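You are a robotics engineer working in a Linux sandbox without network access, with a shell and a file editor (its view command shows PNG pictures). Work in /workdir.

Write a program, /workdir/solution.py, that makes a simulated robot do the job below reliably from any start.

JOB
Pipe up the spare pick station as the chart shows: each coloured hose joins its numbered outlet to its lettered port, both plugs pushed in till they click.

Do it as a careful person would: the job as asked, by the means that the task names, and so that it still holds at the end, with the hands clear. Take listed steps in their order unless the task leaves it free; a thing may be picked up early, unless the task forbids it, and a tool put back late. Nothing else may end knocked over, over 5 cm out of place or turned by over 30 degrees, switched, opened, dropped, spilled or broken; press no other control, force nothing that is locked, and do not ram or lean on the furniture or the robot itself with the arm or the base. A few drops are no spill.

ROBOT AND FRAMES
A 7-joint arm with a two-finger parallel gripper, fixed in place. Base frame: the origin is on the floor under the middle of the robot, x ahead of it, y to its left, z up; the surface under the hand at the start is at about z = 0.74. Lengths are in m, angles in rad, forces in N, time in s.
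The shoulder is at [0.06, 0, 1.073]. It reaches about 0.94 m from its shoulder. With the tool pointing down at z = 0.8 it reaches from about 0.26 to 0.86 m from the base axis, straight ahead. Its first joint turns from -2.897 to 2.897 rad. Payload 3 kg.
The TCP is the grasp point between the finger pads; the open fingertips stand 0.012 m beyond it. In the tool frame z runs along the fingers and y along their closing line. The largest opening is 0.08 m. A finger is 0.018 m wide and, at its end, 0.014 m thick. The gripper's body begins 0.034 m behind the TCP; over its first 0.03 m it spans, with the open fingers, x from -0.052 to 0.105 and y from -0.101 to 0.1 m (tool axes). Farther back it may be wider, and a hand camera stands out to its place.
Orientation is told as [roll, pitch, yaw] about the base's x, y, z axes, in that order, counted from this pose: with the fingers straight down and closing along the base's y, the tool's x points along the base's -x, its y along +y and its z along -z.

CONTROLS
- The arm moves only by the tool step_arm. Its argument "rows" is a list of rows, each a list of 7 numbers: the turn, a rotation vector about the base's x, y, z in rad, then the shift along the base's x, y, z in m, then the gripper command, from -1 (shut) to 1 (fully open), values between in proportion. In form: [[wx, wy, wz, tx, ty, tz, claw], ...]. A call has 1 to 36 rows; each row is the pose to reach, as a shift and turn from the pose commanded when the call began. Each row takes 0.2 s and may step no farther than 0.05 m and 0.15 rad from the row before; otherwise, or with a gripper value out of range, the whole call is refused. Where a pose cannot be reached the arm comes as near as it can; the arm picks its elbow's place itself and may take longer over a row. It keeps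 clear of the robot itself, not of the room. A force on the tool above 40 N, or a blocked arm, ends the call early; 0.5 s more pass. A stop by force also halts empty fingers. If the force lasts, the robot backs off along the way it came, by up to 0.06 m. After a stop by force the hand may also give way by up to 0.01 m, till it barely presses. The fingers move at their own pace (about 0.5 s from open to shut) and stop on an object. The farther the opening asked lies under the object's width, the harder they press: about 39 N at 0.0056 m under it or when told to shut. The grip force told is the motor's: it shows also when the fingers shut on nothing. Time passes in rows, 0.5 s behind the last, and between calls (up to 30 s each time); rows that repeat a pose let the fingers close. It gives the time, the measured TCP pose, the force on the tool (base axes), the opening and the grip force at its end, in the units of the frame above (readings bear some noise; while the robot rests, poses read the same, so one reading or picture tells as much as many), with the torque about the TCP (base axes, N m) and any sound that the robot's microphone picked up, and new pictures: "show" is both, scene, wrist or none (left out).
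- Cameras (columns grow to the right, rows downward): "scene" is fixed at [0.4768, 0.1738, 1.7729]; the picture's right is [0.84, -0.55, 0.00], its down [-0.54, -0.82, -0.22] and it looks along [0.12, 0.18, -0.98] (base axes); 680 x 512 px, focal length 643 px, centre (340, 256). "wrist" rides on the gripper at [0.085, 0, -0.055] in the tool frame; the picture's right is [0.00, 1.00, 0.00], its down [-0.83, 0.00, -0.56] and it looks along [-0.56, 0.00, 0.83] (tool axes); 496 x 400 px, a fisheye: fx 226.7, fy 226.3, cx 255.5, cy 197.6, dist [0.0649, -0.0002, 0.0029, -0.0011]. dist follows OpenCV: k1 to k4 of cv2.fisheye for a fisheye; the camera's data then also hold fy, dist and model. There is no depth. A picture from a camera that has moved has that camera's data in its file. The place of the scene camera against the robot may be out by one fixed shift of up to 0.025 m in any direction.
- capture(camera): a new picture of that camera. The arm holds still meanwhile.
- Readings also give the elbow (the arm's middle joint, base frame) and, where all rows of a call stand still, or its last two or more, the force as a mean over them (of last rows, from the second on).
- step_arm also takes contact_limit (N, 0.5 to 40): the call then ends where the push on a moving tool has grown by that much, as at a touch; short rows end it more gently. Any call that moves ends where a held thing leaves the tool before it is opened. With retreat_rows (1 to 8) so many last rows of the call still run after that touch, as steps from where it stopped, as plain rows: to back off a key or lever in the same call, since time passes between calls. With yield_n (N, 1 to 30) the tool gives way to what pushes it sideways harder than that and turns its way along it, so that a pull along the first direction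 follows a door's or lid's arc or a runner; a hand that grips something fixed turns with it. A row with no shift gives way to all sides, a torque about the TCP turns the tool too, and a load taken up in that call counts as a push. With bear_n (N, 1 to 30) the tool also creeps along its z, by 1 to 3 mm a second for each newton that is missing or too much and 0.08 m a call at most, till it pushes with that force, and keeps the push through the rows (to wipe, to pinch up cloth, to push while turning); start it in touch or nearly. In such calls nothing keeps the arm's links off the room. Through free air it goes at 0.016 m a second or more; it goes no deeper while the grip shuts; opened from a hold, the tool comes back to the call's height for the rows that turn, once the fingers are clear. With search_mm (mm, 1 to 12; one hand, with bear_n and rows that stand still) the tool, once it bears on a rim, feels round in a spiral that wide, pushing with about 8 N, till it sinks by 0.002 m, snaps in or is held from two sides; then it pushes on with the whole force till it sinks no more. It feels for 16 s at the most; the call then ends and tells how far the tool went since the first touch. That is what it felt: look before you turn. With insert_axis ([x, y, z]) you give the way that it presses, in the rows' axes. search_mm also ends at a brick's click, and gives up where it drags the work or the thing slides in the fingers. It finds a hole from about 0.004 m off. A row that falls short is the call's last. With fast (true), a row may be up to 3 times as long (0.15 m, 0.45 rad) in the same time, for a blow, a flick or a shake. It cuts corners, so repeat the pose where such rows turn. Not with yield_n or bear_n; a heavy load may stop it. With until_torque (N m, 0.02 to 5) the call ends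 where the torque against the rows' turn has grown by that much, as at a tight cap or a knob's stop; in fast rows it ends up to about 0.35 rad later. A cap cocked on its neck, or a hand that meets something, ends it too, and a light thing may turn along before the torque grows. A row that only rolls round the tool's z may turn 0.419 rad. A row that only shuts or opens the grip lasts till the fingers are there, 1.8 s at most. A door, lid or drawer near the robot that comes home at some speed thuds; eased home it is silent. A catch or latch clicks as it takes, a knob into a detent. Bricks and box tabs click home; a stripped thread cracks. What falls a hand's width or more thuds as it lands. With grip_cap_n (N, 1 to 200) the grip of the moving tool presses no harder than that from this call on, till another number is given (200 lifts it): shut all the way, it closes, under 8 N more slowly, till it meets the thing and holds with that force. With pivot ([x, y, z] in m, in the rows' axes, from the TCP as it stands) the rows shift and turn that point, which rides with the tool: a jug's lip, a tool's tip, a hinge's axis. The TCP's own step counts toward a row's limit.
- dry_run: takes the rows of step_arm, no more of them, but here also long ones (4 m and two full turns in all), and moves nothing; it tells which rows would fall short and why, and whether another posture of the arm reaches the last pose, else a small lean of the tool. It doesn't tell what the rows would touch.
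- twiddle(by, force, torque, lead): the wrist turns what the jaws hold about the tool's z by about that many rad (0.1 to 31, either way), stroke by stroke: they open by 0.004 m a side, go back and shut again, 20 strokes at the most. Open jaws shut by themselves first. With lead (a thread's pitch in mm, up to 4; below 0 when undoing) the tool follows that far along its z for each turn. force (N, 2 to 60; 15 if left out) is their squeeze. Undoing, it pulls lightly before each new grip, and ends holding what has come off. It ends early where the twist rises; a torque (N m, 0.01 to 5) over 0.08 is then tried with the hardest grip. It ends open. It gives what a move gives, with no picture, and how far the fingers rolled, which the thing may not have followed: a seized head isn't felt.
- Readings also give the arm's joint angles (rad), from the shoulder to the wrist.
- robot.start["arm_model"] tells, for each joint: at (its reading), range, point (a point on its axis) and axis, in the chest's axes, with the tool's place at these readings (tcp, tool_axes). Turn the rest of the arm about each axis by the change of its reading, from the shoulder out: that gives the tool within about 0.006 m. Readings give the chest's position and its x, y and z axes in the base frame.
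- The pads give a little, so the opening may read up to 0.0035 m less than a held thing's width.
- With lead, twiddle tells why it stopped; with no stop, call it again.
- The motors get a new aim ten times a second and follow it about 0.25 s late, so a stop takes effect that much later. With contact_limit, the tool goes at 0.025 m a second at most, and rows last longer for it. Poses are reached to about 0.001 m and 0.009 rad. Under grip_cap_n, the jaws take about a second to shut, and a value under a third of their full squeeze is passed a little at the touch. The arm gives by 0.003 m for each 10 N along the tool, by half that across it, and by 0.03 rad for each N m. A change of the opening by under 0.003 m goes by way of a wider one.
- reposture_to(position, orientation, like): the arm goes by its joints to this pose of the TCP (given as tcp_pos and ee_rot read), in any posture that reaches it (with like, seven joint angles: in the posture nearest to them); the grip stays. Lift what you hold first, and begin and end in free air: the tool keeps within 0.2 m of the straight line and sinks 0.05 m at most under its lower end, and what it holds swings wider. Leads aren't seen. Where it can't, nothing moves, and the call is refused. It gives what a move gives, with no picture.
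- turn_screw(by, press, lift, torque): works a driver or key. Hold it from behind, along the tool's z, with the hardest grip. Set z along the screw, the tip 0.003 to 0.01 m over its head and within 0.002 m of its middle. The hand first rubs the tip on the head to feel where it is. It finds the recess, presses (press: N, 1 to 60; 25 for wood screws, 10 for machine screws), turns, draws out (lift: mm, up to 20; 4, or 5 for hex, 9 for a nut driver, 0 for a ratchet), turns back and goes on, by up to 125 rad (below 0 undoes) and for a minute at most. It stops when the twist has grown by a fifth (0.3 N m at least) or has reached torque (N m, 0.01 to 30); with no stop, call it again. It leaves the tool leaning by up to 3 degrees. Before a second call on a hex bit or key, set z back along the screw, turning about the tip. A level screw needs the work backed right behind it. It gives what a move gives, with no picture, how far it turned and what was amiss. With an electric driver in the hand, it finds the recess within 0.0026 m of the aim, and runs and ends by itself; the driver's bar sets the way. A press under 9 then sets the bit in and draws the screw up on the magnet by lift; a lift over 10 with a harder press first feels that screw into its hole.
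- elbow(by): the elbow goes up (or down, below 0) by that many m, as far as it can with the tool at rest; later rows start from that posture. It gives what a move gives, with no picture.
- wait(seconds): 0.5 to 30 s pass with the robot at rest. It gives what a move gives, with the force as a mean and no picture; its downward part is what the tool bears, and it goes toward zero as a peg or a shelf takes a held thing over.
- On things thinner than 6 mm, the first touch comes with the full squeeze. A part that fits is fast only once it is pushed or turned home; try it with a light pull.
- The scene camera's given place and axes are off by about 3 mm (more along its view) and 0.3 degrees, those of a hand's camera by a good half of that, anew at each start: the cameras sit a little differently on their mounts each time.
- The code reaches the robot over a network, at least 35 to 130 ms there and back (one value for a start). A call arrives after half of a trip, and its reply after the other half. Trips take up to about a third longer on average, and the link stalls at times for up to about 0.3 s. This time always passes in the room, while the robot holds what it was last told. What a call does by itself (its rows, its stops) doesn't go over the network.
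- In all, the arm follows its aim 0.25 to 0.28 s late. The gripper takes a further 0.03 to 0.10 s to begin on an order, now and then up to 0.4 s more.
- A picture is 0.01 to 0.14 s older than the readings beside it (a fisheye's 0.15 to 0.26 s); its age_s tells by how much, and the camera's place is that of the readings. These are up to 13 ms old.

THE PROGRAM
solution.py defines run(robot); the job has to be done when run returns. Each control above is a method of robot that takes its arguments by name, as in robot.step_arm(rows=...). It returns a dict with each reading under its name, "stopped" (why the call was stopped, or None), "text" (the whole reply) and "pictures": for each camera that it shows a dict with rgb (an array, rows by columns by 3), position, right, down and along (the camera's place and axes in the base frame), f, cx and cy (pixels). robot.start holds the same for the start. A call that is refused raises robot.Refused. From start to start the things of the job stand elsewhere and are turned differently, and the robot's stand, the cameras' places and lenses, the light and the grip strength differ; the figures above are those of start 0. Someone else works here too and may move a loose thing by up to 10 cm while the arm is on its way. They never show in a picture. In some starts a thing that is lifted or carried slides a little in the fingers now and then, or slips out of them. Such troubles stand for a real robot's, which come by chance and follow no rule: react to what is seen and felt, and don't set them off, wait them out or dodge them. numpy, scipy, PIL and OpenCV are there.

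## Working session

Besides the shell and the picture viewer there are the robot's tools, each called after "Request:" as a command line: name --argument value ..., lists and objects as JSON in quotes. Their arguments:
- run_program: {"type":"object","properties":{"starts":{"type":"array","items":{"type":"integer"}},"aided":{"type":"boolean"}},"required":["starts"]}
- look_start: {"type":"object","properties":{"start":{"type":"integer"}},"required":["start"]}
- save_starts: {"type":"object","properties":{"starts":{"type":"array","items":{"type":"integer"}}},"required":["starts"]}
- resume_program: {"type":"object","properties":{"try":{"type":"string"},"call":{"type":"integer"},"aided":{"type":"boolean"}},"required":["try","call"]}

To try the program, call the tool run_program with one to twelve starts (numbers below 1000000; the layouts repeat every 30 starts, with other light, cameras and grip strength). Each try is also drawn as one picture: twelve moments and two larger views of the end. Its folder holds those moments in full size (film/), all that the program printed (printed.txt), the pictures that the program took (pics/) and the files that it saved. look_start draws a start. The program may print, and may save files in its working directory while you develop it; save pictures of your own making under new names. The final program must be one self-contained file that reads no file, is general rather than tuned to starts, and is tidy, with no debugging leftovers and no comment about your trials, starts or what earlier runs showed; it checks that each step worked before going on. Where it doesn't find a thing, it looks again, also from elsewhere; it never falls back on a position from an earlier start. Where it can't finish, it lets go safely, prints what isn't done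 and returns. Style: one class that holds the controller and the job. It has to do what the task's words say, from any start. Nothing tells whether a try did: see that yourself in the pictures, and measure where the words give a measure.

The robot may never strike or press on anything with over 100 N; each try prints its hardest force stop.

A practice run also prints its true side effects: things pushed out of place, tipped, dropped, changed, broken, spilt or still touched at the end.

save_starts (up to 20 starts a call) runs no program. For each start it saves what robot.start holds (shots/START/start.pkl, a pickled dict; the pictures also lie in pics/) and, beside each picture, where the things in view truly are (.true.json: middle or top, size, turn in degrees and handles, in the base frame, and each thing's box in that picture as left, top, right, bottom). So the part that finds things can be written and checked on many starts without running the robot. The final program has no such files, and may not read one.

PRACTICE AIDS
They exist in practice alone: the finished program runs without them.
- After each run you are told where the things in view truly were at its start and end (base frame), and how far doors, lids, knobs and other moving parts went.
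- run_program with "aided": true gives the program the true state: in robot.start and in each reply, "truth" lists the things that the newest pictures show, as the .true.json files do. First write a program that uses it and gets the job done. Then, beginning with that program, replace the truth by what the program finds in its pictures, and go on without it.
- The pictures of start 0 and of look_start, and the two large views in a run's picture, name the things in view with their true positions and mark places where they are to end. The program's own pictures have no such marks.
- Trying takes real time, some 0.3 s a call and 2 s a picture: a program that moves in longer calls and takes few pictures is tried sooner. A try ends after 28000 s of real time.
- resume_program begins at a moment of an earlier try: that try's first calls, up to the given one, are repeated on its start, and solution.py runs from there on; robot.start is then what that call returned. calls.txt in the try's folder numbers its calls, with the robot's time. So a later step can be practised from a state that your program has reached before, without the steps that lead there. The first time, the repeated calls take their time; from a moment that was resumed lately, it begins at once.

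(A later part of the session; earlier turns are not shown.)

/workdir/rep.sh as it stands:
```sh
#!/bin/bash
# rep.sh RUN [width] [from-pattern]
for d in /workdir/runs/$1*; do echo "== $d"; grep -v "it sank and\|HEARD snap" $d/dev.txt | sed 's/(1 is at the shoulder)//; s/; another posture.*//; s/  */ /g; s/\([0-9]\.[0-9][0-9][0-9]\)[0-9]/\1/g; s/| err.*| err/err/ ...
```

```bash
cd /workdir && sed -n 420,830p core.py
```

```text
    @staticmethod
    def spot_station(view):
        """Where the pattern of ten white labels fits the picture best: score (0 to 1), x, y, yaw."""
        cell = 0.002
        xs, ys = np.arange(0.0, 1.0, cell), np.arange(-0.7, 0.8, cell)
        shade = np.log(sample(view, grid(UP * LABEL_Z, heading(0), heading(np.pi / 2), xs, ys)).min(2) + 12)
        radius = np.hypot(*np.mgrid[-9:10, -9:10]) * cell
        label, ground = (radius >= 0.006) & (radius <= 0.0105), (radius >= 0.0145) & (radius <= 0.018)
        kernel = (label / label.sum() - ground / ground.sum()).astype(np.float32)
        response = np.clip(cv2.filter2D(shade, -1, kernel) / 0.6, -0.5, 1.0)
        best = (-1.0, 0.0, 0.0, 0.0)
        for yaw in np.radians(np.arange(-179.0, 180.0, 2.0)):
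            offsets = np.rint(LABELS @ turn([0, 0, yaw]).T / cell).astype(int)
            score = sum(np.roll(response, (-dy, -dx), (0, 1)) for dx, dy, _ in offsets) / len(offsets)
            j, i = np.unravel_index(score.argmax(), score.shape)
            best = max(best, (float(score[j, i]), xs[i], ys[j], yaw))
        return best

    def sight_mark(self, view, mark, is_label, reach):
        """The pixel at which a label or a socket's hole near the station point mark is seen, or None."""
        cell = 0.0004
        half = 34 if is_label else 16
        y, x = np.mgrid[-half:half + 1, -half:half + 1] * cell
        if is_label:
            size = np.maximum(abs(x), abs(y))
            bright, dark = (size > 0.009) & (size <= 0.011), (size > 0.011) & (size < 0.013)
        else:
            size = np.hypot(x, y)
            bright, dark = (size > 0.0035) & (size < 0.0058), size < 0.003
        kernel = (bright / bright.sum() - dark / dark.sum()).astype(np.float32)
        margin = int(reach / cell)
        steps = np.arange(-half - margin, half + margin + 1) * cell
        centre = self.to_base(mark)
        patch = sample(view, grid(centre, self.frame[:, 0], self.frame[:, 1], steps, steps)).mean(2)
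        score = cv2.matchTemplate(patch, kernel, cv2.TM_CCORR)
        top = peak(score)
        if top is None or patch.min() < 1 or score.max() < 0.25 * patch.mean():
            return None
        return project(view, centre + self.frame[:, :2] @ (top - margin) * cell)

    def fit_station(self, views):
        """Fits the station's place and the hand camera's mounting error to the labels and holes seen."""
        marks = np.vstack([LABELS, HOLES])
        state = np.r_[self.origin, np.arctan2(self.frame[1, 0], self.frame[0, 0]), self.mount_error]
        for reach in (0.008, 0.004, 0.003):
            seen = []
            for view in views:
                mounted = self.remount(view, state[4:])
                pixels = {k: self.sight_mark(mounted, mark, k < len(LABELS), reach) for k, mark in enumerate(marks)}
                pixels = {k: pixel for k, pixel in pixels.items() if pixel is not None}
                if pixels:
                    seen.append((view, marks[list(pixels)], np.array(list(pixels.values()))))

            def misfit(x):
                errors = [project(self.remount(view, x[4:]), x[:3] + points @ turn([0, 0, x[3]]).T) - pixels
                          for view, points, pixels in seen]
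                return np.concatenate([*map(np.ravel, errors), 0.3 * x[4:] / 0.003, [0.3 * x[2] / 0.001]])

            fit = least_squares(misfit, state, loss="cauchy", f_scale=0.4, x_scale=0.001)
            state = fit.x
            self.origin, self.frame = state[:3], turn([0, 0, state[3]])
        self.mount_error = state[4:]
        return int((np.linalg.norm(fit.fun[:-7].reshape(-1, 2), axis=1) < 0.8).sum())

    def sight_station(self, views):
        """Takes the station's rough place from the best of the views. Tells whether any shows it."""
        score, x, y, yaw = max(map(self.spot_station, views))
        self.origin, self.frame, self.chart = np.array([x, y, 0.0]), turn(yaw * UP), None
        return score > 0.55

    def measure_station(self):
        """Looks at the station from five sides, and then at the chart's foot. Tells whether both fit what is seen."""
        ahead = bearing(self.origin)
        views = [self.look_at(self.to_base([0, 0, 0.77]), 0.28, ahead, -0.3)]
        if not self.sight_station(views):
            return False
        for u, distance, twist, tilt in STATION_VIEWS:
            views.append(self.look_at(self.to_base([u, 0, 0.77]), distance, ahead + twist, tilt))
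        return self.fit_station(views) > 50 and self.fit_chart([self.overlook(u, 0.11) for u in (-0.08, 0.08)]) > 0.6

    def find_station(self):
        """Looks for the station from one place after the other."""
        views = [self.view_of(picture) for picture in self.now["pictures"].values()]
        for ahead in (0.0, 0.9, -0.5, 0.45):
            if self.sight_station(views) and self.measure_station():
                return True
            self.follow(self.over(0.42 * heading(ahead) + 1.1 * UP, tool_axes(ahead, -0.2)), rest=1)
            views = [self.look("scene"), self.look()]
        return False

    def fit_chart(self, views):
        """Finds the chart by the edge along its foot. Gives the share of that edge that was seen."""
        cell = 0.002
        xs, ys = np.arange(-0.5, 0.5, cell), np.arange(0.17, 0.40, cell)
        step = np.float32(np.repeat([-1, 1], 5) / 5)[:, None]
        sights = [self.free_sight(view) for view in views]
        best = (-1.0, None)
        for angle in np.radians(np.arange(-24, 25.0)):
            axes = self.frame @ turn(angle * UP)
            points = grid(self.to_base(TABLE_Z * UP), axes[:, 0], axes[:, 1], xs, ys)
            edges = [cv2.filter2D(np.log(sample(view, points).mean(2) + 8), -1, step)
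                     * (cv2.erode(sample(view, points, sight), np.ones((11, 3))) > 0.99)
                     for view, sight in zip(views, sights)]
            edge = np.tanh(np.max(edges, axis=0) / 0.25)
            score = cv2.blur(edge, (int(CHART_WIDTH / cell), 1), borderType=cv2.BORDER_CONSTANT)
            cell_at = np.unravel_index(score.argmax(), score.shape)
            best = max(best, (score.max(), (points[cell_at], axes)), key=lambda entry: entry[0])
        self.chart = best[1]
        return best[0]

    # ------------------------------------------------------------------- plugs

    def free_sight(self, view):
        """A mask of a wrist picture that leaves out the fingers and, once it is found, the chart."""
        place, axes = view["tool"]
        mask = np.ones(view["rgb"].shape[:2], np.float32)
        mask[int(project(view, place + axes @ FINGER_CORNER)[1]) - 5:] = 0
        if self.chart is not None:
            rim = shell([(-0.5, 0), (0.5, 0), (0.5, 1), (-0.5, 1)], 0, 0, 0.1)
            height = CHART_TOP - TABLE_Z
            rim = rim[:len(rim) // 2] @ [[CHART_WIDTH + 0.01, 0, 0], [0, 0, 0], [0, CHART_SLOPE * height, height]]
            cv2.fillPoly(mask, [np.int32(project(view, self.chart[0] + rim @ self.chart[1].T))], 0)
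        return mask

    def table_map(self, view, colour, height):
        """Where a colour is seen on a level plane."""
        points = grid(self.to_base([0, 0, height]), self.frame[:, 0], self.frame[:, 1], MAP_US, MAP_VS)
        return np.float32(paint(sample(view, points), colour, MAP_CELL) * sample(view, points, self.free_sight(view)))

    def spot_plugs(self, view, colour):
        """Plugs of a colour that seem to lie on the table: (score, middle, axis toward the nose), best first."""
        cover = self.table_map(view, colour, LYING_Z)
        blobs = cv2.GaussianBlur(cover, (0, 0), 4) - cv2.GaussianBlur(cover, (0, 0), 12)
        rows, columns = np.nonzero(ON_TABLE & (blobs > 0.18) & (blobs == cv2.dilate(blobs, np.ones((13, 13)))))
        angles = np.radians(np.arange(0, 360, 6.0))
        along, across = np.meshgrid(np.arange(-32, 26.0), np.arange(-13, 14.0), indexing="ij")
        cos, sin = np.cos(angles)[:, None, None], np.sin(angles)[:, None, None]
        dx = np.float32(along * cos - across * sin).reshape(len(angles), -1)
        dy = np.float32(along * sin + across * cos).reshape(len(angles), -1)
        side = abs(across)
        body, flanks = (abs(along) <= 8) & (side <= 4), (abs(along) <= 10) & (side >= 9)
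        nose, shoulders = (along >= 14) & (side <= 6), (along <= -13) & (side >= 7)
        found = []
        for row, column in zip(rows, columns):
            seen = cv2.remap(cover, dx + np.float32(column), dy + np.float32(row), cv2.INTER_LINEAR)
            seen = seen.reshape(-1, *along.shape)
            hose = seen[:, :12, 9:18].max(2).mean(1)
            score = (0.7 * seen[:, body].mean(1) + 0.5 * np.minimum(hose, 0.6) - seen[:, flanks].mean(1)
                     - 0.7 * seen[:, nose].mean(1) - 0.5 * seen[:, shoulders].mean(1))
            k = score.argmax()
            middle = self.to_base([MAP_US[column], MAP_VS[row], LYING_Z])
            found.append((float(score[k]), middle, self.frame @ heading(angles[k])))
        return sorted((plug for plug in found if plug[0] > 0.4), key=lambda plug: -plug[0])

    @staticmethod
    def draw_plug(eye, plane, metal, middle, axis):
        """A plug as seen from eye on a square patch (centre, axes, cell, half): its body is 1, its ends are metal."""
        centre, axes, cell, half = plane
        fine = 3
        canvas = np.zeros((fine * (2 * half + 1),) * 2, np.float32)
        side = unit(np.cross(axis, axes[2]))
        angles = np.linspace(0, 2 * np.pi, 16, endpoint=False)[:, None]
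        ring = np.cos(angles) * side + np.sin(angles) * np.cross(axis, side)
        level = (eye - middle) @ axis
        shades = {NOSE: metal, BODY: 1.0, COLLAR: metal, STUB: 1.0 if metal else 0.0}
        for part in sorted(shades, key=lambda part: -max(part[0] - level, level - part[1])):
            rays = (np.vstack([middle + end * axis + part[2] * ring for end in part[:2]]) - eye) @ axes.T
            spots = rays[:, :2] / rays[:, 2:] * np.linalg.norm(centre - eye) / cell
            corners = np.rint(((spots + half) * fine + (fine - 1) / 2) * 16).astype(np.int32)
            cv2.fillConvexPoly(canvas, cv2.convexHull(corners), shades[part], cv2.LINE_8, 4)
        return cv2.resize(canvas, (2 * half + 1,) * 2, interpolation=cv2.INTER_AREA)

    def fit_plug(self, views, colour, middle, axis, keep_height=False):
        """Fits a plug's pose to its outline in the views: middle, axis and the worst view's likeness (1 is good)."""
        cell, half = 0.0005, 56
        steps = np.arange(-half, half + 1) * cell
        black = colour == "black"
        metal = -0.4 if black else 0.0
        patches, unhidden = [], []
        for view in views:
            ray = unit(middle - view["position"])
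            right = unit(np.cross(view["axes"][1], ray))
            axes = np.array([right, np.cross(ray, right), ray])
            patch = sample(view, grid(middle, axes[0], axes[1], steps, steps))
            cover = np.float32(-np.log(patch.mean(2) + 8) if black else paint(patch, colour, cell))
            patches.append((view["position"], (middle, axes, cell, half), cover))
            others = np.max([paint(patch, name, cell) for name in TINTS if name != colour], axis=0)
            unhidden.append(cv2.dilate(np.uint8(others > 0.4), np.ones((7, 7))) == 0)
        side = unit(np.cross(UP, axis))
        top = np.cross(axis, side)

        def pose(x):
            x = x * ([1, 1, 0, 1, 0] if keep_height else 1)
            return middle + x[:3] * 0.001, unit(axis + 0.05 * (x[3] * side + x[4] * top))

        def soft(image, width):
            """Blurs a patch; for a black plug it also takes out what is as smooth as a shadow."""
            image = cv2.GaussianBlur(image, (0, 0), width)
            return image - cv2.GaussianBlur(image, (0, 0), 7) if black else image

        def compare(x, soften, masks):
            for (eye, plane, cover), mask in zip(patches, masks):
                drawn = self.draw_plug(eye, plane, metal, *pose(x))
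                yield soft(drawn, np.hypot(soften, 1.2))[mask], soft(cover, soften)[mask]

        def misfit(x, soften, masks):
            errors = [drawn * (drawn @ seen) / (drawn @ drawn + 1e-6) - seen
                      for drawn, seen in compare(x, soften, masks)]
            return np.concatenate([*errors, 0.1 * x[2:]])

        x = np.zeros(5)
        for soften, rim in ((4.0, 27), (1.0, 13)):
            outlines = [self.draw_plug(eye, plane, float(black), *pose(x)) for eye, plane, _ in patches]
            masks = unhidden & (np.array([cv2.dilate(outline, np.ones((rim, rim))) for outline in outlines]) > 0.5)
            if masks.sum((1, 2)).min() < 600:
                return middle, axis, 0.0
            for _ in range(6):
                slopes = np.array([(misfit(x + d, soften, masks) - misfit(x - d, soften, masks)) / 0.8
                                   for d in 0.4 * np.eye(5)])
                change = -np.linalg.solve(slopes @ slopes.T + 0.01 * np.eye(5), slopes @ misfit(x, soften, masks))
                x = x + np.clip(change, -3, 3)
                if abs(change).max() < 0.08:
                    break
        likeness = min(np.corrcoef(drawn, seen)[0, 1] if min(drawn.std(), seen.std()) > 0.02 else 0.0
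                       for drawn, seen in compare(x, 1.0, masks))
        return *pose(x), float(likeness) / (0.75 if black else 1.0)

    # -------------------------------------------------------------- finding

    def outward(self, degrees):
        """The level direction at this angle in the station's frame: 0 is to the right, 90 toward the chart."""
        return self.frame @ heading(np.radians(degrees))

    def pointing(self, degrees, tilt):
        """Tool axes with the camera toward this direction of the station; a tilt above 0 lowers the camera."""
        return self.frame @ tool_axes(np.radians(degrees + 180), tilt)

    def overlook(self, u, v):
        """A picture from above of the table round a place."""
        axes = self.pointing(0 if u > 0 else 180, -0.45)
        place = self.to_base([u, v, TABLE_Z]) - axes @ (CAMERA_ALONG * 0.32 + CAMERA_AT)
        self.opening = AJAR
        self.straighten()
        self.follow(self.over(place, axes), rest=1)
        return self.look()

    def survey(self, colour, u, v):
        """Looks at the table round a place, and notes where hoses of other colours lie."""
        view = self.overlook(u, v)
        hoses = {name: np.uint8(self.table_map(view, name, TABLE_Z + 0.003) > (0.4 if name in TINTS else 0.6))
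                 for name in CHART}
        hoses["black"] &= 1 - cv2.dilate(sum(hoses[name] for name in TINTS).clip(0, 1), np.ones((11, 11)))
        others = [name for name in CHART if name != colour and not set(CHART[name]) <= set(self.seated)]
        taken = sum(map(hoses.get, others), 0 * hoses[colour])
        fresh = (abs(MAP_US - u - 0.05 * np.sign(u)) < 0.16) & (abs(MAP_VS - v) < 0.25)[:, None]
        self.clutter[fresh] = (ON_TABLE & (taken > 0))[fresh]
        plugs = cv2.morphologyEx(self.clutter, cv2.MORPH_OPEN, cv2.getStructuringElement(cv2.MORPH_ELLIPSE, (9, 9)))
        for body in cv2.findContours(plugs, cv2.RETR_EXTERNAL, cv2.CHAIN_APPROX_NONE)[0]:
            along, centre = cv2.fitLine(body, cv2.DIST_L2, 0, 0.01, 0.01).reshape(2, 2)
            cv2.polylines(plugs, [np.int32(centre + np.outer([-19, 19], along))], False, 1, 5)
        self.room_maps = [np.minimum(cv2.distanceTransform(1 - things, cv2.DIST_L2, 3) * MAP_CELL, 1)
                          for things in (self.clutter, plugs)]
        return view

    def room(self, points):
        """How near points on the table come to the hoses of other colours, and how near to their plugs."""
        columns, rows = np.rint((self.to_station(points)[:, :2] - [MAP_US[0], MAP_VS[0]]) / MAP_CELL).astype(int).T
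        cells = np.clip(rows, 0, len(MAP_VS) - 1), np.clip(columns, 0, len(MAP_US) - 1)
        return [room_map[cells].min(initial=1.0) for room_map in self.room_maps]

    def loose_plugs(self, colour, side):
        """Yields the loose plugs of a colour as (middle, axis), looking from one place after the other."""
        tried = []
        for u, v in SURVEYS:
            view = self.survey(colour, u * side, v)
            plugs = []
            for _, middle, axis in self.spot_plugs(view, colour)[:6]:
                middle, axis, likeness = self.fit_plug([view], colour, middle, axis, keep_height=True)
                if likeness > 0.64 and all(np.linalg.norm(middle - other) > 0.015 for other in tried):
                    plugs.append((middle, axis))
            self.debug("plugs", colour, u * side, v, [(self.to_station(m)[:2], (a @ self.frame)[:2]) for m, a in plugs])
            for plug in sorted(plugs, key=lambda plug: (min(self.awkwardness(*plug), 1), self.to_station(plug[0])[1])):
                plug = self.measure(colour, *plug)
                if plug is not None:
                    tried.append(plug[0])
                    yield plug

    def awkwardness(self, middle, axis, slant=SLANTS[0]):
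        """How hard it is to take a plug that lies so at a slant: 0 is easy, and from 1 on it is not to be tried."""
        place, axes = self.grasp_pose(middle, axis, slant)
        outward = axes[:, 2] @ heading(bearing(place))
        from_hoses, from_plugs = self.finger_room(place, axes)
        round_wrist = self.wrist_clearance(place, axes, wrist_roll(place, axes))
        return max(np.interp(self.clearance(place, axes), [-0.1, 0.003, 0.012], [10, 1, 0]),
                   np.interp(round_wrist, [-0.1, 0.012, 0.03], [10, 1, 0]),
                   np.interp(outward, [0.41, 0.57, 1.0], [0, 1, 3]),
                   np.interp(yaw_margin(place, axes), [0, 0.3, 0.5], [2, 1, 0]),
                   np.interp(from_hoses, [0, 0.001, 0.012], [1.5, 0.8, 0]),
                   np.interp(from_plugs, [0, 0.005, 0.02], [2, 1, 0]))

    def finger_room(self, place, axes):
        """How far the tips of the fingers, standing ajar, are from other hoses and from their plugs."""
        tips = [(x, side * (AJAR / 2 + y), 0.012) for x in (-0.008, 0, 0.008) for y in (-0.003, 0.002, 0.007, 0.012)
                for side in (-1, 1)]
        tips = place + np.array(tips) @ axes.T
        return self.room(tips[tips[:, 2] < TABLE_Z + 0.005])[0], self.room(tips[tips[:, 2] < TABLE_Z + 0.013])[1]

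    def rank_spots(self, spots):
        """Sorts spots (middle, axis, cost) by how well a plug that lies there can be picked up for plugging."""
        def cost(spot):
            middle, axis, extra = spot
            u, v, _ = self.to_station(middle + 0.02 * axis)
            from_hoses, from_plugs = self.room(middle + np.outer([-0.018, -0.006, 0.006, 0.018], axis))
            crowded = max(0.02 - from_hoses, 0) / 0.02 + max(0.05 - from_plugs, 0) / 0.02
            awkward = sum(self.awkwardness(middle, turn(spring * UP) @ axis) for spring in (-0.2, 0, 0.2))
            used = sum(np.linalg.norm(middle - other) < 0.02 for other in self.used_spots)
            return extra + awkward + crowded + used + max(-0.12 - v, -0.345 - u, u - 0.40, 0) / 0.015

        return [spot[:2] for spot in sorted(spots, key=cost)]

    def trail_spots(self, socket, wish):
        """Places for the free plug of a hose that hangs from a socket, about in the direction wish."""
        foot = np.r_[self.to_base(SOCKETS[socket])[:2], LYING_Z]
        return self.rank_spots([(foot + TRAIL * self.outward(wish + off), self.outward(wish + off), abs(off) / 60)
                                for off in range(-20, 21, 4)])

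    def lane_spots(self, middle, axis):
        """Places beside the station for a plug of a loose hose, with the nose to the front."""
        side = np.sign(self.to_station(middle)[0])
        spots = [(self.to_base([side * u, v, LYING_Z]), self.outward(nose)) for u in np.arange(0.23, 0.37, 0.015)
                 for v in (-0.10, -0.07, -0.04, 0.0) for nose in (235, 255, 270, 285, 305)]
        return self.rank_spots([(place, nose, np.linalg.norm(place - middle) / 0.2 + 1 - nose @ axis
                                 + (1 - nose @ self.outward(270))) for place, nose in spots])

    # --------------------------------------------------------------- picking

    @staticmethod
    def grasp_pose(middle, axis, slant, flip=False):
        """The tool's pose on a lying plug, with the fingers at the angle slant to the way its nose points."""
        top = unit(UP - axis * axis[2])
        z = np.cos(slant) * axis - np.sin(slant) * top
        x = (np.sin(slant) * axis + np.cos(slant) * top) * (-1 if flip else 1)
        lowest = FINGER_CORNER @ abs(np.array([x, 0 * x, z]) @ np.column_stack([top, UP]))
        place = middle - GRIP * np.cos(slant) / np.cos(SLANTS[0]) * axis + (lowest[0] - 0.005) * top
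        place[2] = max(place[2], TABLE_Z + 0.0004 + lowest[1])
        return place, np.column_stack([x, np.cross(z, x), z])

    def close_views(self, point, axis):
        """Two pictures from close by, to the left and to the right of something that lies along axis."""
        axes = upright(point, tool_axes(np.arctan2(axis[1], axis[0]) + np.pi, 0), CRUISE_Z)[1] @ turn([0, 0.26, 0])
        ahead = unit(axes[:, 0] * [1, 1, 0])
        self.opening = AJAR
        views = []
        for sideways in (0.055, -0.055):
            stand = np.r_[point[:2], max(point[2] + 0.08, 0.845)] - 0.01 * ahead + sideways * axes[:, 1]
            if abs(self.to_station(stand)[:2] / [0.17, 0.10]).max() < 1:
                stand[2] = max(stand[2], 0.89)
            stands = [stand + back * (0.5 * UP - self.outward(90)) for back in np.arange(0, 0.2, 0.02)]
            stand = next((stand for stand in stands if self.clearance(stand, axes) > 0.008), stands[-1])
            self.follow(self.over(stand, axes, near=0.16), rest=1)
            views.append(self.look())
        return views

    def measure(self, colour, middle, axis):
        """Looks at a plug from close by. Gives its pose, or None if it is not there."""
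        return self.locate(self.close_views(middle, axis), colour, middle, axis)

    def locate(self, views, colour, middle, axis):
        """A plug's pose in two views, lying flat or held up by its hose. A black one is tried either way round."""
        poses = []
        for way in (axis, -axis) if colour == "black" else (axis,):
            flat = self.fit_plug(views, colour, middle, way, keep_height=True)
            free = self.fit_plug(views, colour, *flat[:2])
            if free[0][2] > LYING_Z + 0.004 or free[1][2] > 0.3:
                free = self.fit_plug(views, colour, free[0], -free[1] if free[1][2] > 0.3 else free[1])
            self.debug("measure", colour, flat, free)
            lifted = (free[0][2] > LYING_Z + 0.0025 or abs(free[1][2]) > 0.16) and free[2] > flat[2]
            poses.append(free if lifted else (flat[0], unit(flat[1] * [1, 1, 0]), flat[2]))
        middle, axis, likeness = max(poses, key=lambda pose: pose[2])
        middle[2] = max(middle[2], TABLE_Z + NOSE[2] - 0.02 * axis[2])
        return (middle, axis) if likeness > 0.66 else None

    def hose_holds(self, colour, middle, axis):
        """Follows the hose behind a plug in two views, and gives places to take it by: (point, axis, offset)."""
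        views = self.close_views(middle - 0.085 * unit(axis * [1, 1, 0]), axis)
        covers = [np.float32(paint(view["rgb"], colour, 0.0007)) for view in views]
        bends = 0.06 * np.array(list(itertools.product(range(-7, 8), repeat=2)))
        point, way = middle + COLLAR[0] * axis, axis
        holds = []
        for offset in COLLAR[0] - np.arange(0.01, 0.135, 0.01):
            side = unit(np.cross(UP, way))
            ways = unit(way + bends @ [side, np.cross(way, side)])
            points = point - ways[:, None] * np.linspace(0.003, 0.018, 6)[:, None]
            points[..., 2] = np.maximum(points[..., 2], TABLE_Z + STUB[2])
            seen = np.min([sample(view, points, cover) for view, cover in zip(views, covers)], axis=0).mean(1)
            k = np.argmax(seen - 0.1 * np.linalg.norm(bends, axis=1))
            if seen[k] < 0.2:
                break
            way = unit(point - points[k, -1])
            point = point - 0.01 * way
            holds.append((point - 0.002 * UP, way, offset))
        self.debug("hose", [self.to_station(hold[0]) for hold in holds[1::3]])
        return holds

    def gauge(self, colour):
        """How far the held plug has slid along its axis; None if it isn't seen, or not alone between the fingers."""
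        view = self.look()
        middle, axis = self.position + self.axes @ self.held[0], self.axes @ self.held[1]
        cell = 0.00025
        widths, lengths = np.arange(-24, 25) * cell, np.arange(-0.030, 0.030, cell)
```

```bash
cd /workdir && sed -n 830,1249p core.py
```

```text
        widths, lengths = np.arange(-24, 25) * cell, np.arange(-0.030, 0.030, cell)
        facing = unit(view["position"] - middle)
        strip = sample(view, grid(middle + 0.005 * facing, self.axes[:, 1], axis, widths, lengths))
        cover = -np.log(strip.mean(2) + 8) if colour == "black" else paint(strip, colour, cell)
        ends = np.repeat([-1, 1, 0, 1, -1], [16, 16, 48, 16, 16]) / 32
        score = np.correlate(cover[:, 12:37].mean(1), ends)
        k = score.argmax()
        body = cover[k + 40:k + 88].mean(0)
        centred = colour == "black" or abs(body @ widths) < 0.00125 * body.sum()
        self.debug("gauge", colour, lengths[k] + (len(ends) - 1) / 2 * cell, score[k], "off %.1f" % (1000 * body @ widths / body.sum()), centred)
        return lengths[k] + (len(ends) - 1) / 2 * cell if score[k] > 0.15 and centred else None

    def holds(self):
        return PLUG_WIDTHS[0] < self.now["gripper_width"] < PLUG_WIDTHS[1]

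    def failures(self, place, axes):
        """How often a grasp much like this one has failed."""
        return sum(np.linalg.norm(place - other) < 0.015 and np.linalg.norm(axes - other_axes) < 0.3
                   for other, other_axes in self.failed_grasps)

    def grab(self, place, axes, least=PLUG_WIDTHS[0]):
        """Shuts the fingers at the given pose of the tool. Tells whether they hold something of the right width."""
        self.opening = AJAR
        height = 0.02 if np.linalg.norm(self.aim[0] - place) < 0.04 else 0.04
        descent = [(place + rise * UP, axes) for rise in (0.005, 0.002, 0.0007, 0)]
        if (self.follow(self.over(place + height * UP, axes, near=0.16))
                and self.wrist_clearance(place, axes, self.now["joint angles"][6]) > 0.012
                and self.follow(descent, step=0.012, rest=1, contact_limit=TOUCH)
                and self.position[2] < place[2] + 0.004):
            if self.force[2] > 3:
                self.go(self.position + 0.0004 * UP, axes)
            self.set_opening(0.0)
            if least < self.now["gripper_width"] < PLUG_WIDTHS[1]:
                return True
        self.failed_grasps.append((place, axes))
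        return False

    def pick(self, colour, middle, axis, slant):
        """Takes a plug at a slant, and grips it anew if it sits too far in or out. A flat one is pressed true."""
        for least, most in GRIP_ERRORS:
            place, axes = self.grasp_pose(middle, axis, slant)
            if not self.grab(place, axes):
                break
            if axis[2] == 0:
                self.go(place - 0.0018 * UP, axes, rest=2)
            self.debug("flat", axis[2] == 0, self.position[2] - place[2], self.force)
            self.held = (self.axes.T @ (middle - self.position) * [1, 0, 1], unit(self.axes.T @ axis * [1, 0, 1]))
            self.go(place + 0.002 * UP, axes)
            if not self.regauge(colour):
                break
            if least < self.grip_error() < most:
                return True
            middle = middle + self.grip_error() * unit(axis * [1, 1, 0])
            self.let_go(0.02 * UP)
        self.let_go(0.05 * UP)
        return False

    def grip_error(self):
        """How much farther than is best the held plug stands out of the fingers."""
        return self.held[0] @ self.held[1] - GRIP

    def regauge(self, colour):
        shift = self.gauge(colour) if self.holds() else None
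        if shift is None:
            return False
        self.held = (self.held[0] + shift * self.held[1], self.held[1])
        return True

    def let_go(self, retreat):
        self.set_opening(AJAR, rows=2)
        self.held = None
        self.go(self.aim[0] + retreat, step=0.02)

    def shift_route(self, start, end, nose, loose):
        """Waypoints that move a plug; a loose hose that has to turn far is lifted clear and laid out anew."""
        swing = abs(yaw_and_tilt(*start)[0] - yaw_and_tilt(*end)[0])
        lift, lower = [(start[0] + 0.05 * UP, start[1])], [(end[0] + rise * UP, end[1]) for rise in (0.05, 0.025, 0)]
        if swing < (1.0 if loose else 2.0):
            return lift + lower
        if loose:
            above = end[0] - 0.17 * nose
            return [*lift, upright(*start, 1.02), upright(above, end[1], 1.02), upright(above, end[1], 0.97), *lower]
        return None

    def shift_plug(self, holds, goals, loose):
        """Moves a plug that the hand cannot take at a slant to the first of the goals that it can get to."""
        def grasp(point, axis, slant, flip, skew):
            return self.grasp_pose(point, turn(skew * UP) @ axis, slant, flip)

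        def cost(hold, way):
            pose = grasp(*hold[:2], *way)
            gap = min(self.clearance(*pose), self.finger_room(*pose)[1] - 0.001)
            if gap < 0.001 or yaw_margin(*pose) < 0.3:
                return np.inf
            return (abs(way[0] - np.pi / 2) + abs(way[2]) + 15 * abs(hold[2]) + self.failures(*pose)
                    - 100 * min(gap, 0.008) - min(yaw_margin(*pose), 1))

        ways = itertools.product(np.radians([90, 75, 105, 60, 120]), (False, True), (0, -0.25, 0.25))
        options = sorted(((cost(hold, way), hold, way) for way in ways for hold in holds), key=lambda option: option[0])
        for _, (point, axis, offset), way in (option for option in options[:30] if option[0] < np.inf):
            start = grasp(point, axis, *way)
            by_hose = offset < COLLAR[0]
            if not by_hose:
                start = start[0] + (0.003 if self.finger_room(*start)[0] < 0.001 else 0.0015) * UP, start[1]
            for middle, nose in goals[:12]:
                place, axes = grasp(middle + offset * nose, nose, *way)
                end = np.r_[place[:2], max(start[0][2], place[2]) + 0.002], axes
                route = self.shift_route(start, end, nose, loose)
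                if route and self.clearance(*end) > 0.003 and yaw_margin(*end) > 0.3:
                    break
            else:
                continue
            if self.reaches(self.over(start[0] + 0.04 * UP, start[1], near=0.16) + [start] + route):
                self.debug("shift", self.to_station(middle)[:2], (nose @ self.frame)[:2], np.degrees(way[0]), way[1:], offset, len(route), self.clearance(*start), self.awkwardness(middle, nose))
                if self.grab(*start, least=0.0 if by_hose else PLUG_WIDTHS[0]):
                    self.creep_in(route)
                self.let_go(0.08 * UP)
                self.used_spots.append(middle)
                return True
        return False

    # -------------------------------------------------------------- plugging

    def plug_pose(self, socket, lean, held, height):
        """The tool's pose, leaning toward lean, that has a held plug upright with its tip this high over a socket."""
        middle, axis = held
        axes = self.pointing(lean, np.arctan2(axis[0], axis[2]))
        return self.to_base(SOCKETS[socket]) + height * UP - axes @ (middle + NOSE[1] * axis), axes

    def leans(self, socket, held):
        """The directions in which the hand has room to lean at a socket, the best first."""
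        wish = LEANS[socket]
        for lean in sorted(range(wish - 50, wish + 51, 5), key=lambda lean: abs(lean - wish)):
            pose = self.plug_pose(socket, lean, held, -0.012)
            if self.clearance(*pose, slack=0.004) > 0.002 and yaw_margin(*pose) > 0.3:
                yield lean

    def laying_route(self, socket, lean, trail, share):
        """Waypoints that lift a hose clear, touch its free plug down in the direction trail and draw it to a socket.

        The hanging hose falls the way that the held plug's tail is tipped; share (0 to 1) tips it toward trail.
        """
        place, axes = self.aim
        stage, lean_axes = self.plug_pose(socket, lean, self.held, 0.04)

        def tipped(angle, part, twist):
            twisted = turn(twist * UP) @ lean_axes
            plumb = upright(stage, twisted, CRUISE_Z)[1]
            return turn(part * turn_between(plumb, turn(angle * np.cross(UP, trail)) @ twisted)) @ plumb

        spread = np.arctan2(trail @ self.outward(lean + 90), trail @ self.outward(lean))
        twist = -np.sign(spread) * max(np.radians(SPREAD) - abs(spread), 0)
        last_yaw = bearing(stage + (TOUCHDOWN - HANG) * trail) + YAW_MIDDLE + 2.9
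        twist = min(twist, last_yaw - yaw_and_tilt(stage, tipped(0.6, share, 0))[0])
        hanging = tipped(0.6, share, twist)
        above = np.r_[(stage + TOUCHDOWN * trail + HANG * unit(hanging @ self.held[1] * [1, 1, 0]))[:2], CRUISE_Z]
        above = above if share else upright(above, hanging, CRUISE_Z)[0]
        crossing = self.to_station(place)[0] * np.sign(self.to_station(above)[0]) < 0.165
        height = 1.19 if crossing and self.seated else 1.08 if crossing else 1.01
        return [upright(place, axes, height), upright(above, hanging, height), (above, hanging),
                (stage + 0.06 * trail + 0.025 * UP, tipped(0.35, max(share, 0.5), twist / 2)), (stage, lean_axes)]

    def tethered_route(self, socket, lean):
        """Waypoints that take a hose's second plug over the other hoses to a socket."""
        stage, lean_axes = self.plug_pose(socket, lean, self.held, 0.045)
        swung = sidelong(stage, lean_axes)
        return [upright(stage + 0.02 * self.outward(lean), swung, 0.955), (np.r_[stage[:2], 0.93], swung),
                (np.r_[stage[:2], 0.905], lean_axes), (stage, lean_axes)]

    def depth(self, socket):
        """How far the held plug's tip is under a socket's mouth."""
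        tip = self.position + self.axes @ (self.held[0] + NOSE[1] * self.held[1])
        return SOCKETS[socket][2] - self.to_station(tip)[2]

    def press(self, socket, place, axes):
        """Pushes the held plug down from a pose over a socket, easing off side loads. Gives "in", "rim" or "off"."""
        if not self.go(place + 0.003 * UP, axes, step=0.015, rest=2, contact_limit=TOUCH):
            return "off"
        idle = self.force
        self.clicked = False
        for reach in (0.003, 0.0055, 0.008, 0.011, 0.0145, 0.0175, 0.020):
            self.send([(place - reach * UP, axes)] * 3)
            push = self.force - idle
            self.debug("press", reach, self.depth(socket), push @ self.frame, self.now.get("heard"))
            if self.clicked or self.now["stopped"] or push[2] > 26:
                break
            if push[2] > 5 and self.depth(socket) < 0.0025:
                return "rim"
            if push[2] < 3.5 and self.depth(socket) > 0.0085:
                return "off"
            place[:2] += 0.00015 * push[:2]
        return "in" if self.stays(idle) else "off"

    def stays(self, idle):
        """Tries the held plug with a light pull."""
        seat = self.position
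        ease = np.r_[self.aim[0][:2], seat[2]], self.aim[1]
        for lift in (0.0015, 0.0028, 0.004, 0.005):
            self.send([(ease[0] + lift * UP, ease[1])] * 3)
            pull = (idle - self.force)[2]
            self.debug("pull", pull, self.position[2] - seat[2], self.now.get("heard"))
            if self.position[2] - seat[2] > 0.0025:
                break
            if pull > 3:
                self.send([ease] * 2)
                return True
        return False

    def shove(self, socket):
        """Takes a plug that stands in a socket by its collar and pushes on its shoulder. Tells whether it is home."""
        axes = self.aim[1]
        mouth = self.to_base(SOCKETS[socket]) - axes @ FINGER_CORNER
        place = mouth + 0.0285 * UP
        self.set_opening(AJAR, rows=2)
        self.follow([(np.r_[self.aim[0][:2], place[2]], axes), (place, axes)], step=0.01, rest=1)
        self.set_opening(0.0)
        idle = self.force
        for reach in np.arange(0.005, 0.023, 0.0025):
            self.send([(place - reach * UP, axes)] * 3)
            self.debug("shove", reach, (self.position - mouth)[2], (self.force - idle) @ self.frame, self.now["gripper_width"])
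            if self.clicked or self.now["stopped"] or (self.force - idle)[2] > 27:
                break
        home = self.clicked or ((self.force - idle)[2] > 22 and (self.position - mouth)[2] < 0.0205)
        self.send([(np.r_[self.aim[0][:2], self.position[2]], axes)] * 2)
        return home

    def insert(self, colour, socket, lean):
        """Feels for a socket's hole with light touches and pushes the held plug in. Tells whether it found the hole."""
        if not self.regauge(colour) or abs(self.grip_error()) > 0.006:
            return False
        place, axes = self.plug_pose(socket, lean, self.held, 0.0)
        for along, across in PROBES:
            outcome = self.press(socket, place + along * self.outward(lean) + across * self.outward(lean + 90), axes)
            self.debug("insert", socket, along, across, outcome)
            if outcome == "in":
                return True
            self.go(np.r_[self.aim[0][:2], place[2] + 0.004], step=0.01)
            if outcome == "off":
                break
        return False

    def withdraw(self):
        """Lets go of a plug that stands in a socket and rises clear of the hoses."""
        self.let_go(-0.035 * self.axes[:, 2])
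        place, axes = np.r_[self.aim[0][:2], 0.935], self.aim[1]
        swung = sidelong(place, axes)
        swing = [(place - 0.035 * UP, axes), (place, swung)]
        rise = [(place - 0.065 * UP, axes)] if np.allclose(swung, axes) else swing
        self.follow([*rise, upright(place, swung, CRUISE_Z)])

    def put_down(self, spots):
        """Lays the held plug on the first spot that the hand can get to, and lets go."""
        here = self.aim
        for middle, axis in spots if self.holds() else []:
            axes = self.grasp_pose(middle, axis, STEEP)[1]
            place = middle + NOSE[1] * axis + 0.002 * UP - axes @ (self.held[0] + NOSE[1] * self.held[1])
            inward = unit((self.origin - place) * [1, 1, 0])
            route = [(np.r_[here[0][:2], 0.93], here[1]), upright(*here, 0.955),
                     upright(place + 0.09 * inward, axes, 0.94), (place + 0.04 * UP, axes), (place, axes)]
            if self.reaches(route):
                self.creep_in(route)
                break
        self.let_go(0.05 * UP)

    def plan_route(self, socket, trails):
        """A lean at the socket and waypoints to there that the arm can follow, or None. A loose hose needs trails."""
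        for lean in self.leans(socket, self.held):
            routes = [self.laying_route(socket, lean, trail, share) for share in (1, 0) for trail in trails]
            for route in routes or [self.tethered_route(socket, lean)]:
                if self.reaches(route + [self.plug_pose(socket, lean, self.held, -0.012)]):
                    self.debug("lean", lean, *([(1 - k // len(trails), round(np.degrees(np.arctan2(*(trails[k % len(trails)] @ self.frame)[1::-1])))) for k, r in enumerate(routes) if r is route] or [(0, 0)])[0])
                    return lean, route
        return None

    def deliver(self, colour, socket):
        """Carries the held plug to a socket and pushes it home. A loose hose's other end is laid out on the way."""
        anchor = self.anchor(colour)
        spots = self.trail_spots(anchor or socket, TRAILS[colour])
        place, axes = self.aim
        inward = unit((self.origin - place) * [1, 1, 0]) * (0.09 if anchor else 0.0)
        lifted = self.follow([(place + 0.04 * UP, axes), upright(place + inward, axes, 0.94)], step=0.03)
        self.raise_elbow()
        plan = lifted and self.plan_route(socket, [] if anchor else [trail for _, trail in spots])
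        if plan and self.creep_in(plan[1]) and self.insert(colour, socket, plan[0]):
            if self.clicked or self.shove(socket) or self.shove(socket):
                self.seated[socket] = colour
            self.withdraw()
        else:
            self.put_down(spots if anchor else self.trail_spots(socket, TRAILS[colour] + 30))

    def lay_anew(self, colour, socket):
        """Draws a seated plug out again to lay its hose out afresh, when the free end is out of the hand's reach."""
        middle, axis = LYING_Z * UP, heading(0)
        place, axes = self.grasp_pose(middle, axis, SLANTS[0])
        held = axes.T @ (middle - place), axes.T @ axis
        for lean in self.leans(socket, held):
            place, axes = self.plug_pose(socket, lean, held, -SEATED_DEPTH)
            hover = place - 0.035 * axes[:, 2]
            route = self.over(np.r_[hover[:2], 0.97], sidelong(hover, axes))
            route += [(np.r_[hover[:2], 0.92], axes), (hover, axes)]
            if self.reaches(route + [(place, axes)]):
                break
        else:
            return
        if self.creep_in(route + [(place, axes)]):
            self.set_opening(0.0)
            self.held = held
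            idle = self.force
            for lift in np.arange(0.002, 0.02, 0.002) if self.regauge(colour) else []:
                self.send([(place + lift * UP, axes)] * 2)
                self.debug("unplug", lift, self.depth(socket), (idle - self.force)[2])
                if (idle - self.force)[2] > 22 or self.popped:
                    break
            self.send([(self.position, axes)] * 2)
        if self.popped and self.holds():
            self.popped = False
            del self.seated[socket]
            self.deliver(colour, socket)
        else:
            self.withdraw()

    def slanted_grasps(self, middle, axis, loose):
        """The ways to take a plug for plugging, the best first: (middle, axis, slant). Some turn it a little."""
        slants = SLANTS[:1] if loose else SLANTS[::-1] if axis[2] < 0 else SLANTS
        options = []
        for (rank, slant), skew in itertools.product(enumerate(slants), (0, -0.13, 0.13, -0.26, 0.26, -0.38, 0.38)):
            turned = turn(skew * UP) @ axis
            turned[2] = axis[2]
            way = middle + 0.005 * (turned - axis), turned, slant
            awkward = self.awkwardness(*way) + 0.4 * self.failures(*self.grasp_pose(*way))
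            if awkward < 1:
                options.append((awkward + 0.3 * rank + 2 * abs(skew), way))
        self.debug("ways", [round(option[0], 2) for option in options])
        return [way for _, way in sorted(options, key=lambda option: option[0])]

    def anchor(self, colour):
        """The socket in which a hose already has one end, or None."""
        return next((socket for socket in CHART[colour] if socket in self.seated), None)

    def advance(self, colour, socket):
        """Does the next thing that brings a loose plug nearer to a socket. Tells whether there was any."""
        anchor = self.anchor(colour)
        for middle, axis in self.loose_plugs(colour, np.sign(np.cos(np.radians(TRAILS[colour])))):
            for way in self.slanted_grasps(middle, axis, not anchor):
                start = self.grasp_pose(*way)
                if self.reaches(self.over(start[0] + 0.04 * UP, start[1], near=0.16) + [start]):
                    self.debug("way", np.degrees(way[2]), np.degrees(np.cross(axis, way[1])[2]), self.clearance(*start), self.wrist_clearance(*start, wrist_roll(*start)))
                    if self.pick(colour, *way):
                        self.deliver(colour, socket)
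                    self.failed_grasps.append(start)
                    return True
            goals = self.trail_spots(anchor, TRAILS[colour]) if anchor else self.lane_spots(middle, axis)
            holds = [(middle + offset * axis, axis, offset) for offset in (0, -0.007, 0.007)]
            if (self.shift_plug(holds, goals, not anchor)
                    or self.shift_plug(self.hose_holds(colour, middle, axis), goals, not anchor)):
                return True
        return False

    def check_seats(self):
        """After the sound of a plug coming out: looks from three sides which of the seated ones are still there."""
        target = self.to_base([0, 0, 0.8])
        self.rise()
        views = [self.look_at(target, 0.26, bearing(target) + twist, 0) for twist in (-1.2, 0.4, 2.0)]
        steps = np.arange(-40, 41) * 0.0005
        for socket, colour in list(self.seated.items()):
            middle = self.to_base(SOCKETS[socket]) + (NOSE[1] - SEATED_DEPTH) * UP
            sides = [unit(np.cross(UP, middle - view["position"])) for view in views]
            patches = [sample(view, grid(middle, side, UP, steps, steps)) for view, side in zip(views, sides)]
            shares = [paint(patch, colour, 0.0005)[28:53, 33:48].mean() for patch in patches]
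            self.debug("seat", socket, shares)
            if max(shares) < 0.3:
                del self.seated[socket]
        self.popped = False

    def plug_in(self, colour, socket):
        """One round of attempts to get a hose's plug into a socket."""
        self.debug("=====", colour, socket)
        self.failed_grasps, self.used_spots = [], []
        for _ in range(ATTEMPTS):
            if socket in self.seated or self.popped or not self.advance(colour, socket):
                break
        if self.popped:
            self.check_seats()

    def work(self):
        """Fills the sockets in their order. A hose whose second plug can't be had is laid anew for another round."""
        rounds = dict.fromkeys(LEANS, 0)
        while waiting := [socket for socket in LEANS if socket not in self.seated and rounds[socket] < ROUNDS]:
            socket, colour = waiting[0], colour_of(waiting[0])
            self.plug_in(colour, socket)
            rounds[socket] += 1
            if socket not in self.seated and self.anchor(colour) and rounds[socket] < ROUNDS:
                self.lay_anew(colour, self.anchor(colour))

    def stand_clear(self):
        """Lays down what is still in the hand, and rises clear of the hoses."""
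        if self.held is not None:
            self.put_down(self.lane_spots(self.position, self.outward(270)))
        self.rise()
        self.set_opening(0.08)

    def run(self):
        try:
            if self.find_station():
                self.work()
            else:
                print("The station was not found.")
        except self.robot.Refused as refusal:
            print(f"The robot refused a move: {refusal}")
        with contextlib.suppress(self.robot.Refused):
            self.stand_clear()
        missing = [f"{colour_of(socket)} into {socket}" for socket in SOCKETS if socket not in self.seated]
        print(f"Not plugged: {', '.join(missing)}." if missing else "All five hoses are plugged in at both ends.")

    def debug(self, *values):
        pass


def run(robot):
    PipeUp(robot).run()
```

```bash
cd /workdir && cat seg.sh dev.py seq.py && python3 seq.py 037 && ls runs | tail -14
```

```text
#!/bin/bash
# seg.sh RUN "colour socket" [lines] [width]
./rep.sh $1 ${4:-140} "===== $2" | grep -v "^ *[0-9.]* \(pull\|lean\|insert\|elbow\|unplug\|ways ([0-9]\)\|plugs.*()$\|press.*snap$\|^==" | sed 's/^ *\([0-9]*\)\.[0-9]* /\1 /; s/true shift//; s/measure [a-z]* /m /' | awk '$2=="dry"{n++;next} {if(n)printf "(dry x%d) ",n; n=0; print}' | head -${3:-30}
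import sys,pickle,time,numpy as np,traceback
np.set_printoptions(precision=3,suppress=True,linewidth=220)
import core
from core import *
def fmt(x):
    if isinstance(x,(float,np.floating)): return '%.4f'%x
    if isinstance(x,(list,tuple)): return '('+' '.join(map(fmt,x))+')'
    return str(x)
class Dev(PipeUp):
    def __init__(s,robot):
        s.log=[]; s.f=open('dev.txt','w'); s.g=open('calls_dev.txt','w'); s.tag=''; s.T=[]; s.keys=set(robot.start)|{'mean force','truth'}; super().__init__(robot)
    def note(s,*a): print('%6.1f'%s.now['time_s'],*map(fmt,a),file=s.f,flush=True)
    def debug(s,*a):
        if a[0]=='measure':
            out=[]
            for m,ax,lk in a[2:]:
                t=s.near(a[1],m)
                e=None if t is None else ((m+0.0025*ax-t['centre'])@np.c_[unit(ax*[1,1,0]),np.cross(UP,unit(ax*[1,1,0])),UP]*1000).round(1)
                out+=['| err',e,'yaw %.1f'%((np.degrees(np.arctan2(ax[1],ax[0]))-t['yaw'])%180-90) if t else '','z %.4f pitch %.1f lk %.2f'%(m[2],np.degrees(np.arcsin(ax[2])),lk)]
            s.note('measure',a[1],*out); return
        if a[0]=='press':
            s.pr=getattr(s,'pr',[])+['%.0f/%.1f%s%s'%(a[1]*1000,a[2]*1000,a[3].round().astype(int),a[4] or '')]; return
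        if getattr(s,'pr',None): pr=s.pr; s.pr=[]; s.note('press',*pr)
        if a[0]=='gauge':
            m=s.position+s.axes@s.held[0]; t=s.near(a[1],m)
            if t:
                ax=s.axes@s.held[1]; e=(t['centre']-m-0.0025*ax)@np.c_[ax,s.axes[:,1],np.cross(ax,s.axes[:,1])]*1000
                a=(*a,'true shift',e.round(1),'w',s.now['gripper_width'],'tilt',t.get('tilt'))
        s.note(*a)
    def near(s,col,m):
        T=[t for t in s.T if t['name']==col+' hose plug']
        return min(T,key=lambda t:np.linalg.norm(t['centre']-m)) if T else None
    def send(s,poses,**o):
        r=super().send(poses,**o); n=s.now
        err=np.linalg.norm(s.position-poses[-1][0]); ang=np.linalg.norm(turn_between(poses[-1][1],s.axes))
        print('%6.1f'%n['time_s'],len(poses),s.to_station(s.position) if s.origin is not None else '','F',n.get('mean force',n['ft_force']),'w',n['gripper_width'],'q',np.round(n['joint angles'],2),o,file=s.g,flush=True)
        if n['stopped']: s.note('   STOP',n['stopped'][:110])
        elif not r or ang>0.03: s.note('   SHORT',err,ang,np.round(n['joint angles'],2),''); print(n['text'],file=s.g)
        if 'heard' in n: s.note('   HEARD',n['heard'])
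        s.extra(n)
        return r
    def extra(s,n):
        new=set(n)-s.keys
        if new: s.keys|=new; s.note('   KEY',[(k,str(n[k])[:60]) for k in new if k not in ('heard','joints allow a turn about the tool\'s z of')])
    def reaches(s,w):
        try: r=s.robot.dry_run(rows=s.rows(s.path(w,0.3,0.6)[:36]))
        except s.robot.Refused as e: s.note('REFUSED',str(e)[:100]); return False
        if 'would fall short' in r: s.note('   dry',len(s.path(w,0.3,0.6)),r['would fall short'][:110])
        return 'would fall short' not in r
    def look(s,camera='wrist',tag=None):
        r=s.robot.capture(camera=camera); s.T=r.get('truth') or []
        v=s.view_of(r['pictures'][camera])
        s.log.append({**v,'rgb':v['rgb'].clip(0,255).astype(np.uint8),'cam':camera,'tag':'%s %.0f'%(tag or sys._getframe(1).f_code.co_name,s.now['time_s']),'t':s.now['time_s'],'truth':s.T,'held':s.held,'origin':s.origin,'frame':s.frame,'seated':dict(s.seated)}); return v
    def st(s,t=''):
        o=s.now; s.note(t,o['tcp_pos'],'err',(s.position-s.aim[0])*1000,turn_between(s.aim[1],s.axes).round(3),'F',o.get('mean force',o['ft_force']),'w',o['gripper_width'],o['grasp_force'],'q',np.round(o['joint angles'],2))
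    def save(s): pickle.dump(s.log,open('log.pkl','wb'))
    def work(s):
        s.note('station',s.origin,s.mount_error); super().work(); s.note('seated',''.join(s.seated))
import sys,glob,re
for d in sorted(sum((glob.glob('runs/%s_start*'%r) for r in sys.argv[1:]),[])):
    o=''; t=0
    try: lines=open(d+'/dev.txt').read().splitlines()
    except Exception: continue
    un=False
    for l in lines:
        w=l.split()
        if len(w)<2: continue
        try: t=float(w[0])
        except: continue
        k=w[1]
        if k=='=====': o+=' '+w[3]+':'
        elif k=='way': o+='P'
        elif k=='shift': o+='s' if float(re.findall(r'\) (-?[0-9.]+) \d+ ',l)[-1] if re.findall(r'\) (-?[0-9.]+) \d+ ',l) else 0)>-0.017 else 'h'
        elif k=='insert': o+={'in':'i','rim':'r','off':'o'}[w[-1]]
        elif k=='unplug':
            if not o.endswith('U'): o+='U'
        elif k=='shove':
            if not o.endswith('v'): o+='v'
        elif k=='STOP': o+='!'
        elif k=='SHORT': o+='~'
        elif k=='seat': o+='?'
    o=re.sub(r' \w:Pi(?= |$)','',o)
    print(d[5:8],d.split('start')[1],'%4.0f'%t,o,'' if len(lines[-1].split()[-1])==10 else lines[-1][:60])
037 42  818  1:sPi 2:Prri E:PrrroPi C:ssPi 
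037 50 1062  1:sPi 2:~Pi A:PPi 3:hhhhhhhUi C:Ui 
037 52  833  1:sPi A:sPi 4:PPi C:Ui C:sPi 
037 54  747  D:sPi E:sPi 3:hPi 5:sPi 
037 56  943  1:Prri 2:PrrrosPi A:hhPi B:P!Pi E:Prri 4:PPi 5:Prri 
037 60 1501  1:Pi~ 2:Pi~ D:sPi E:sPi 3:sPPPPPPUi 3:PPPPPPPUi 3:PPPPPPP 4:Pi~ 5:Pi~ 1501.4 seated 12ABDE45C
037 62 1346  1:sPi A:Piv D:sPi E:Prri 3:hhhhhPrrroPi 4:sPriv 5:PrrroPrrrri C:PosssPi 
037 64  809  E:sPi 3:sPi 5:sPi C:sPi 
037 66  685  E:sPi 4:PPi 
037 67  785  1:sPi 2:~Pi D:sPi E:sPi 5:sPi 
037 69  712  1:sPi B:PPi 3:PPi C:sPi 
037 70  710  1:sPi C:sPi 
035_start59
036_start50
037_start42
037_start50
037_start52
037_start54
037_start56
037_start60
037_start62
037_start64
037_start66
037_start67
037_start69
037_start70
```

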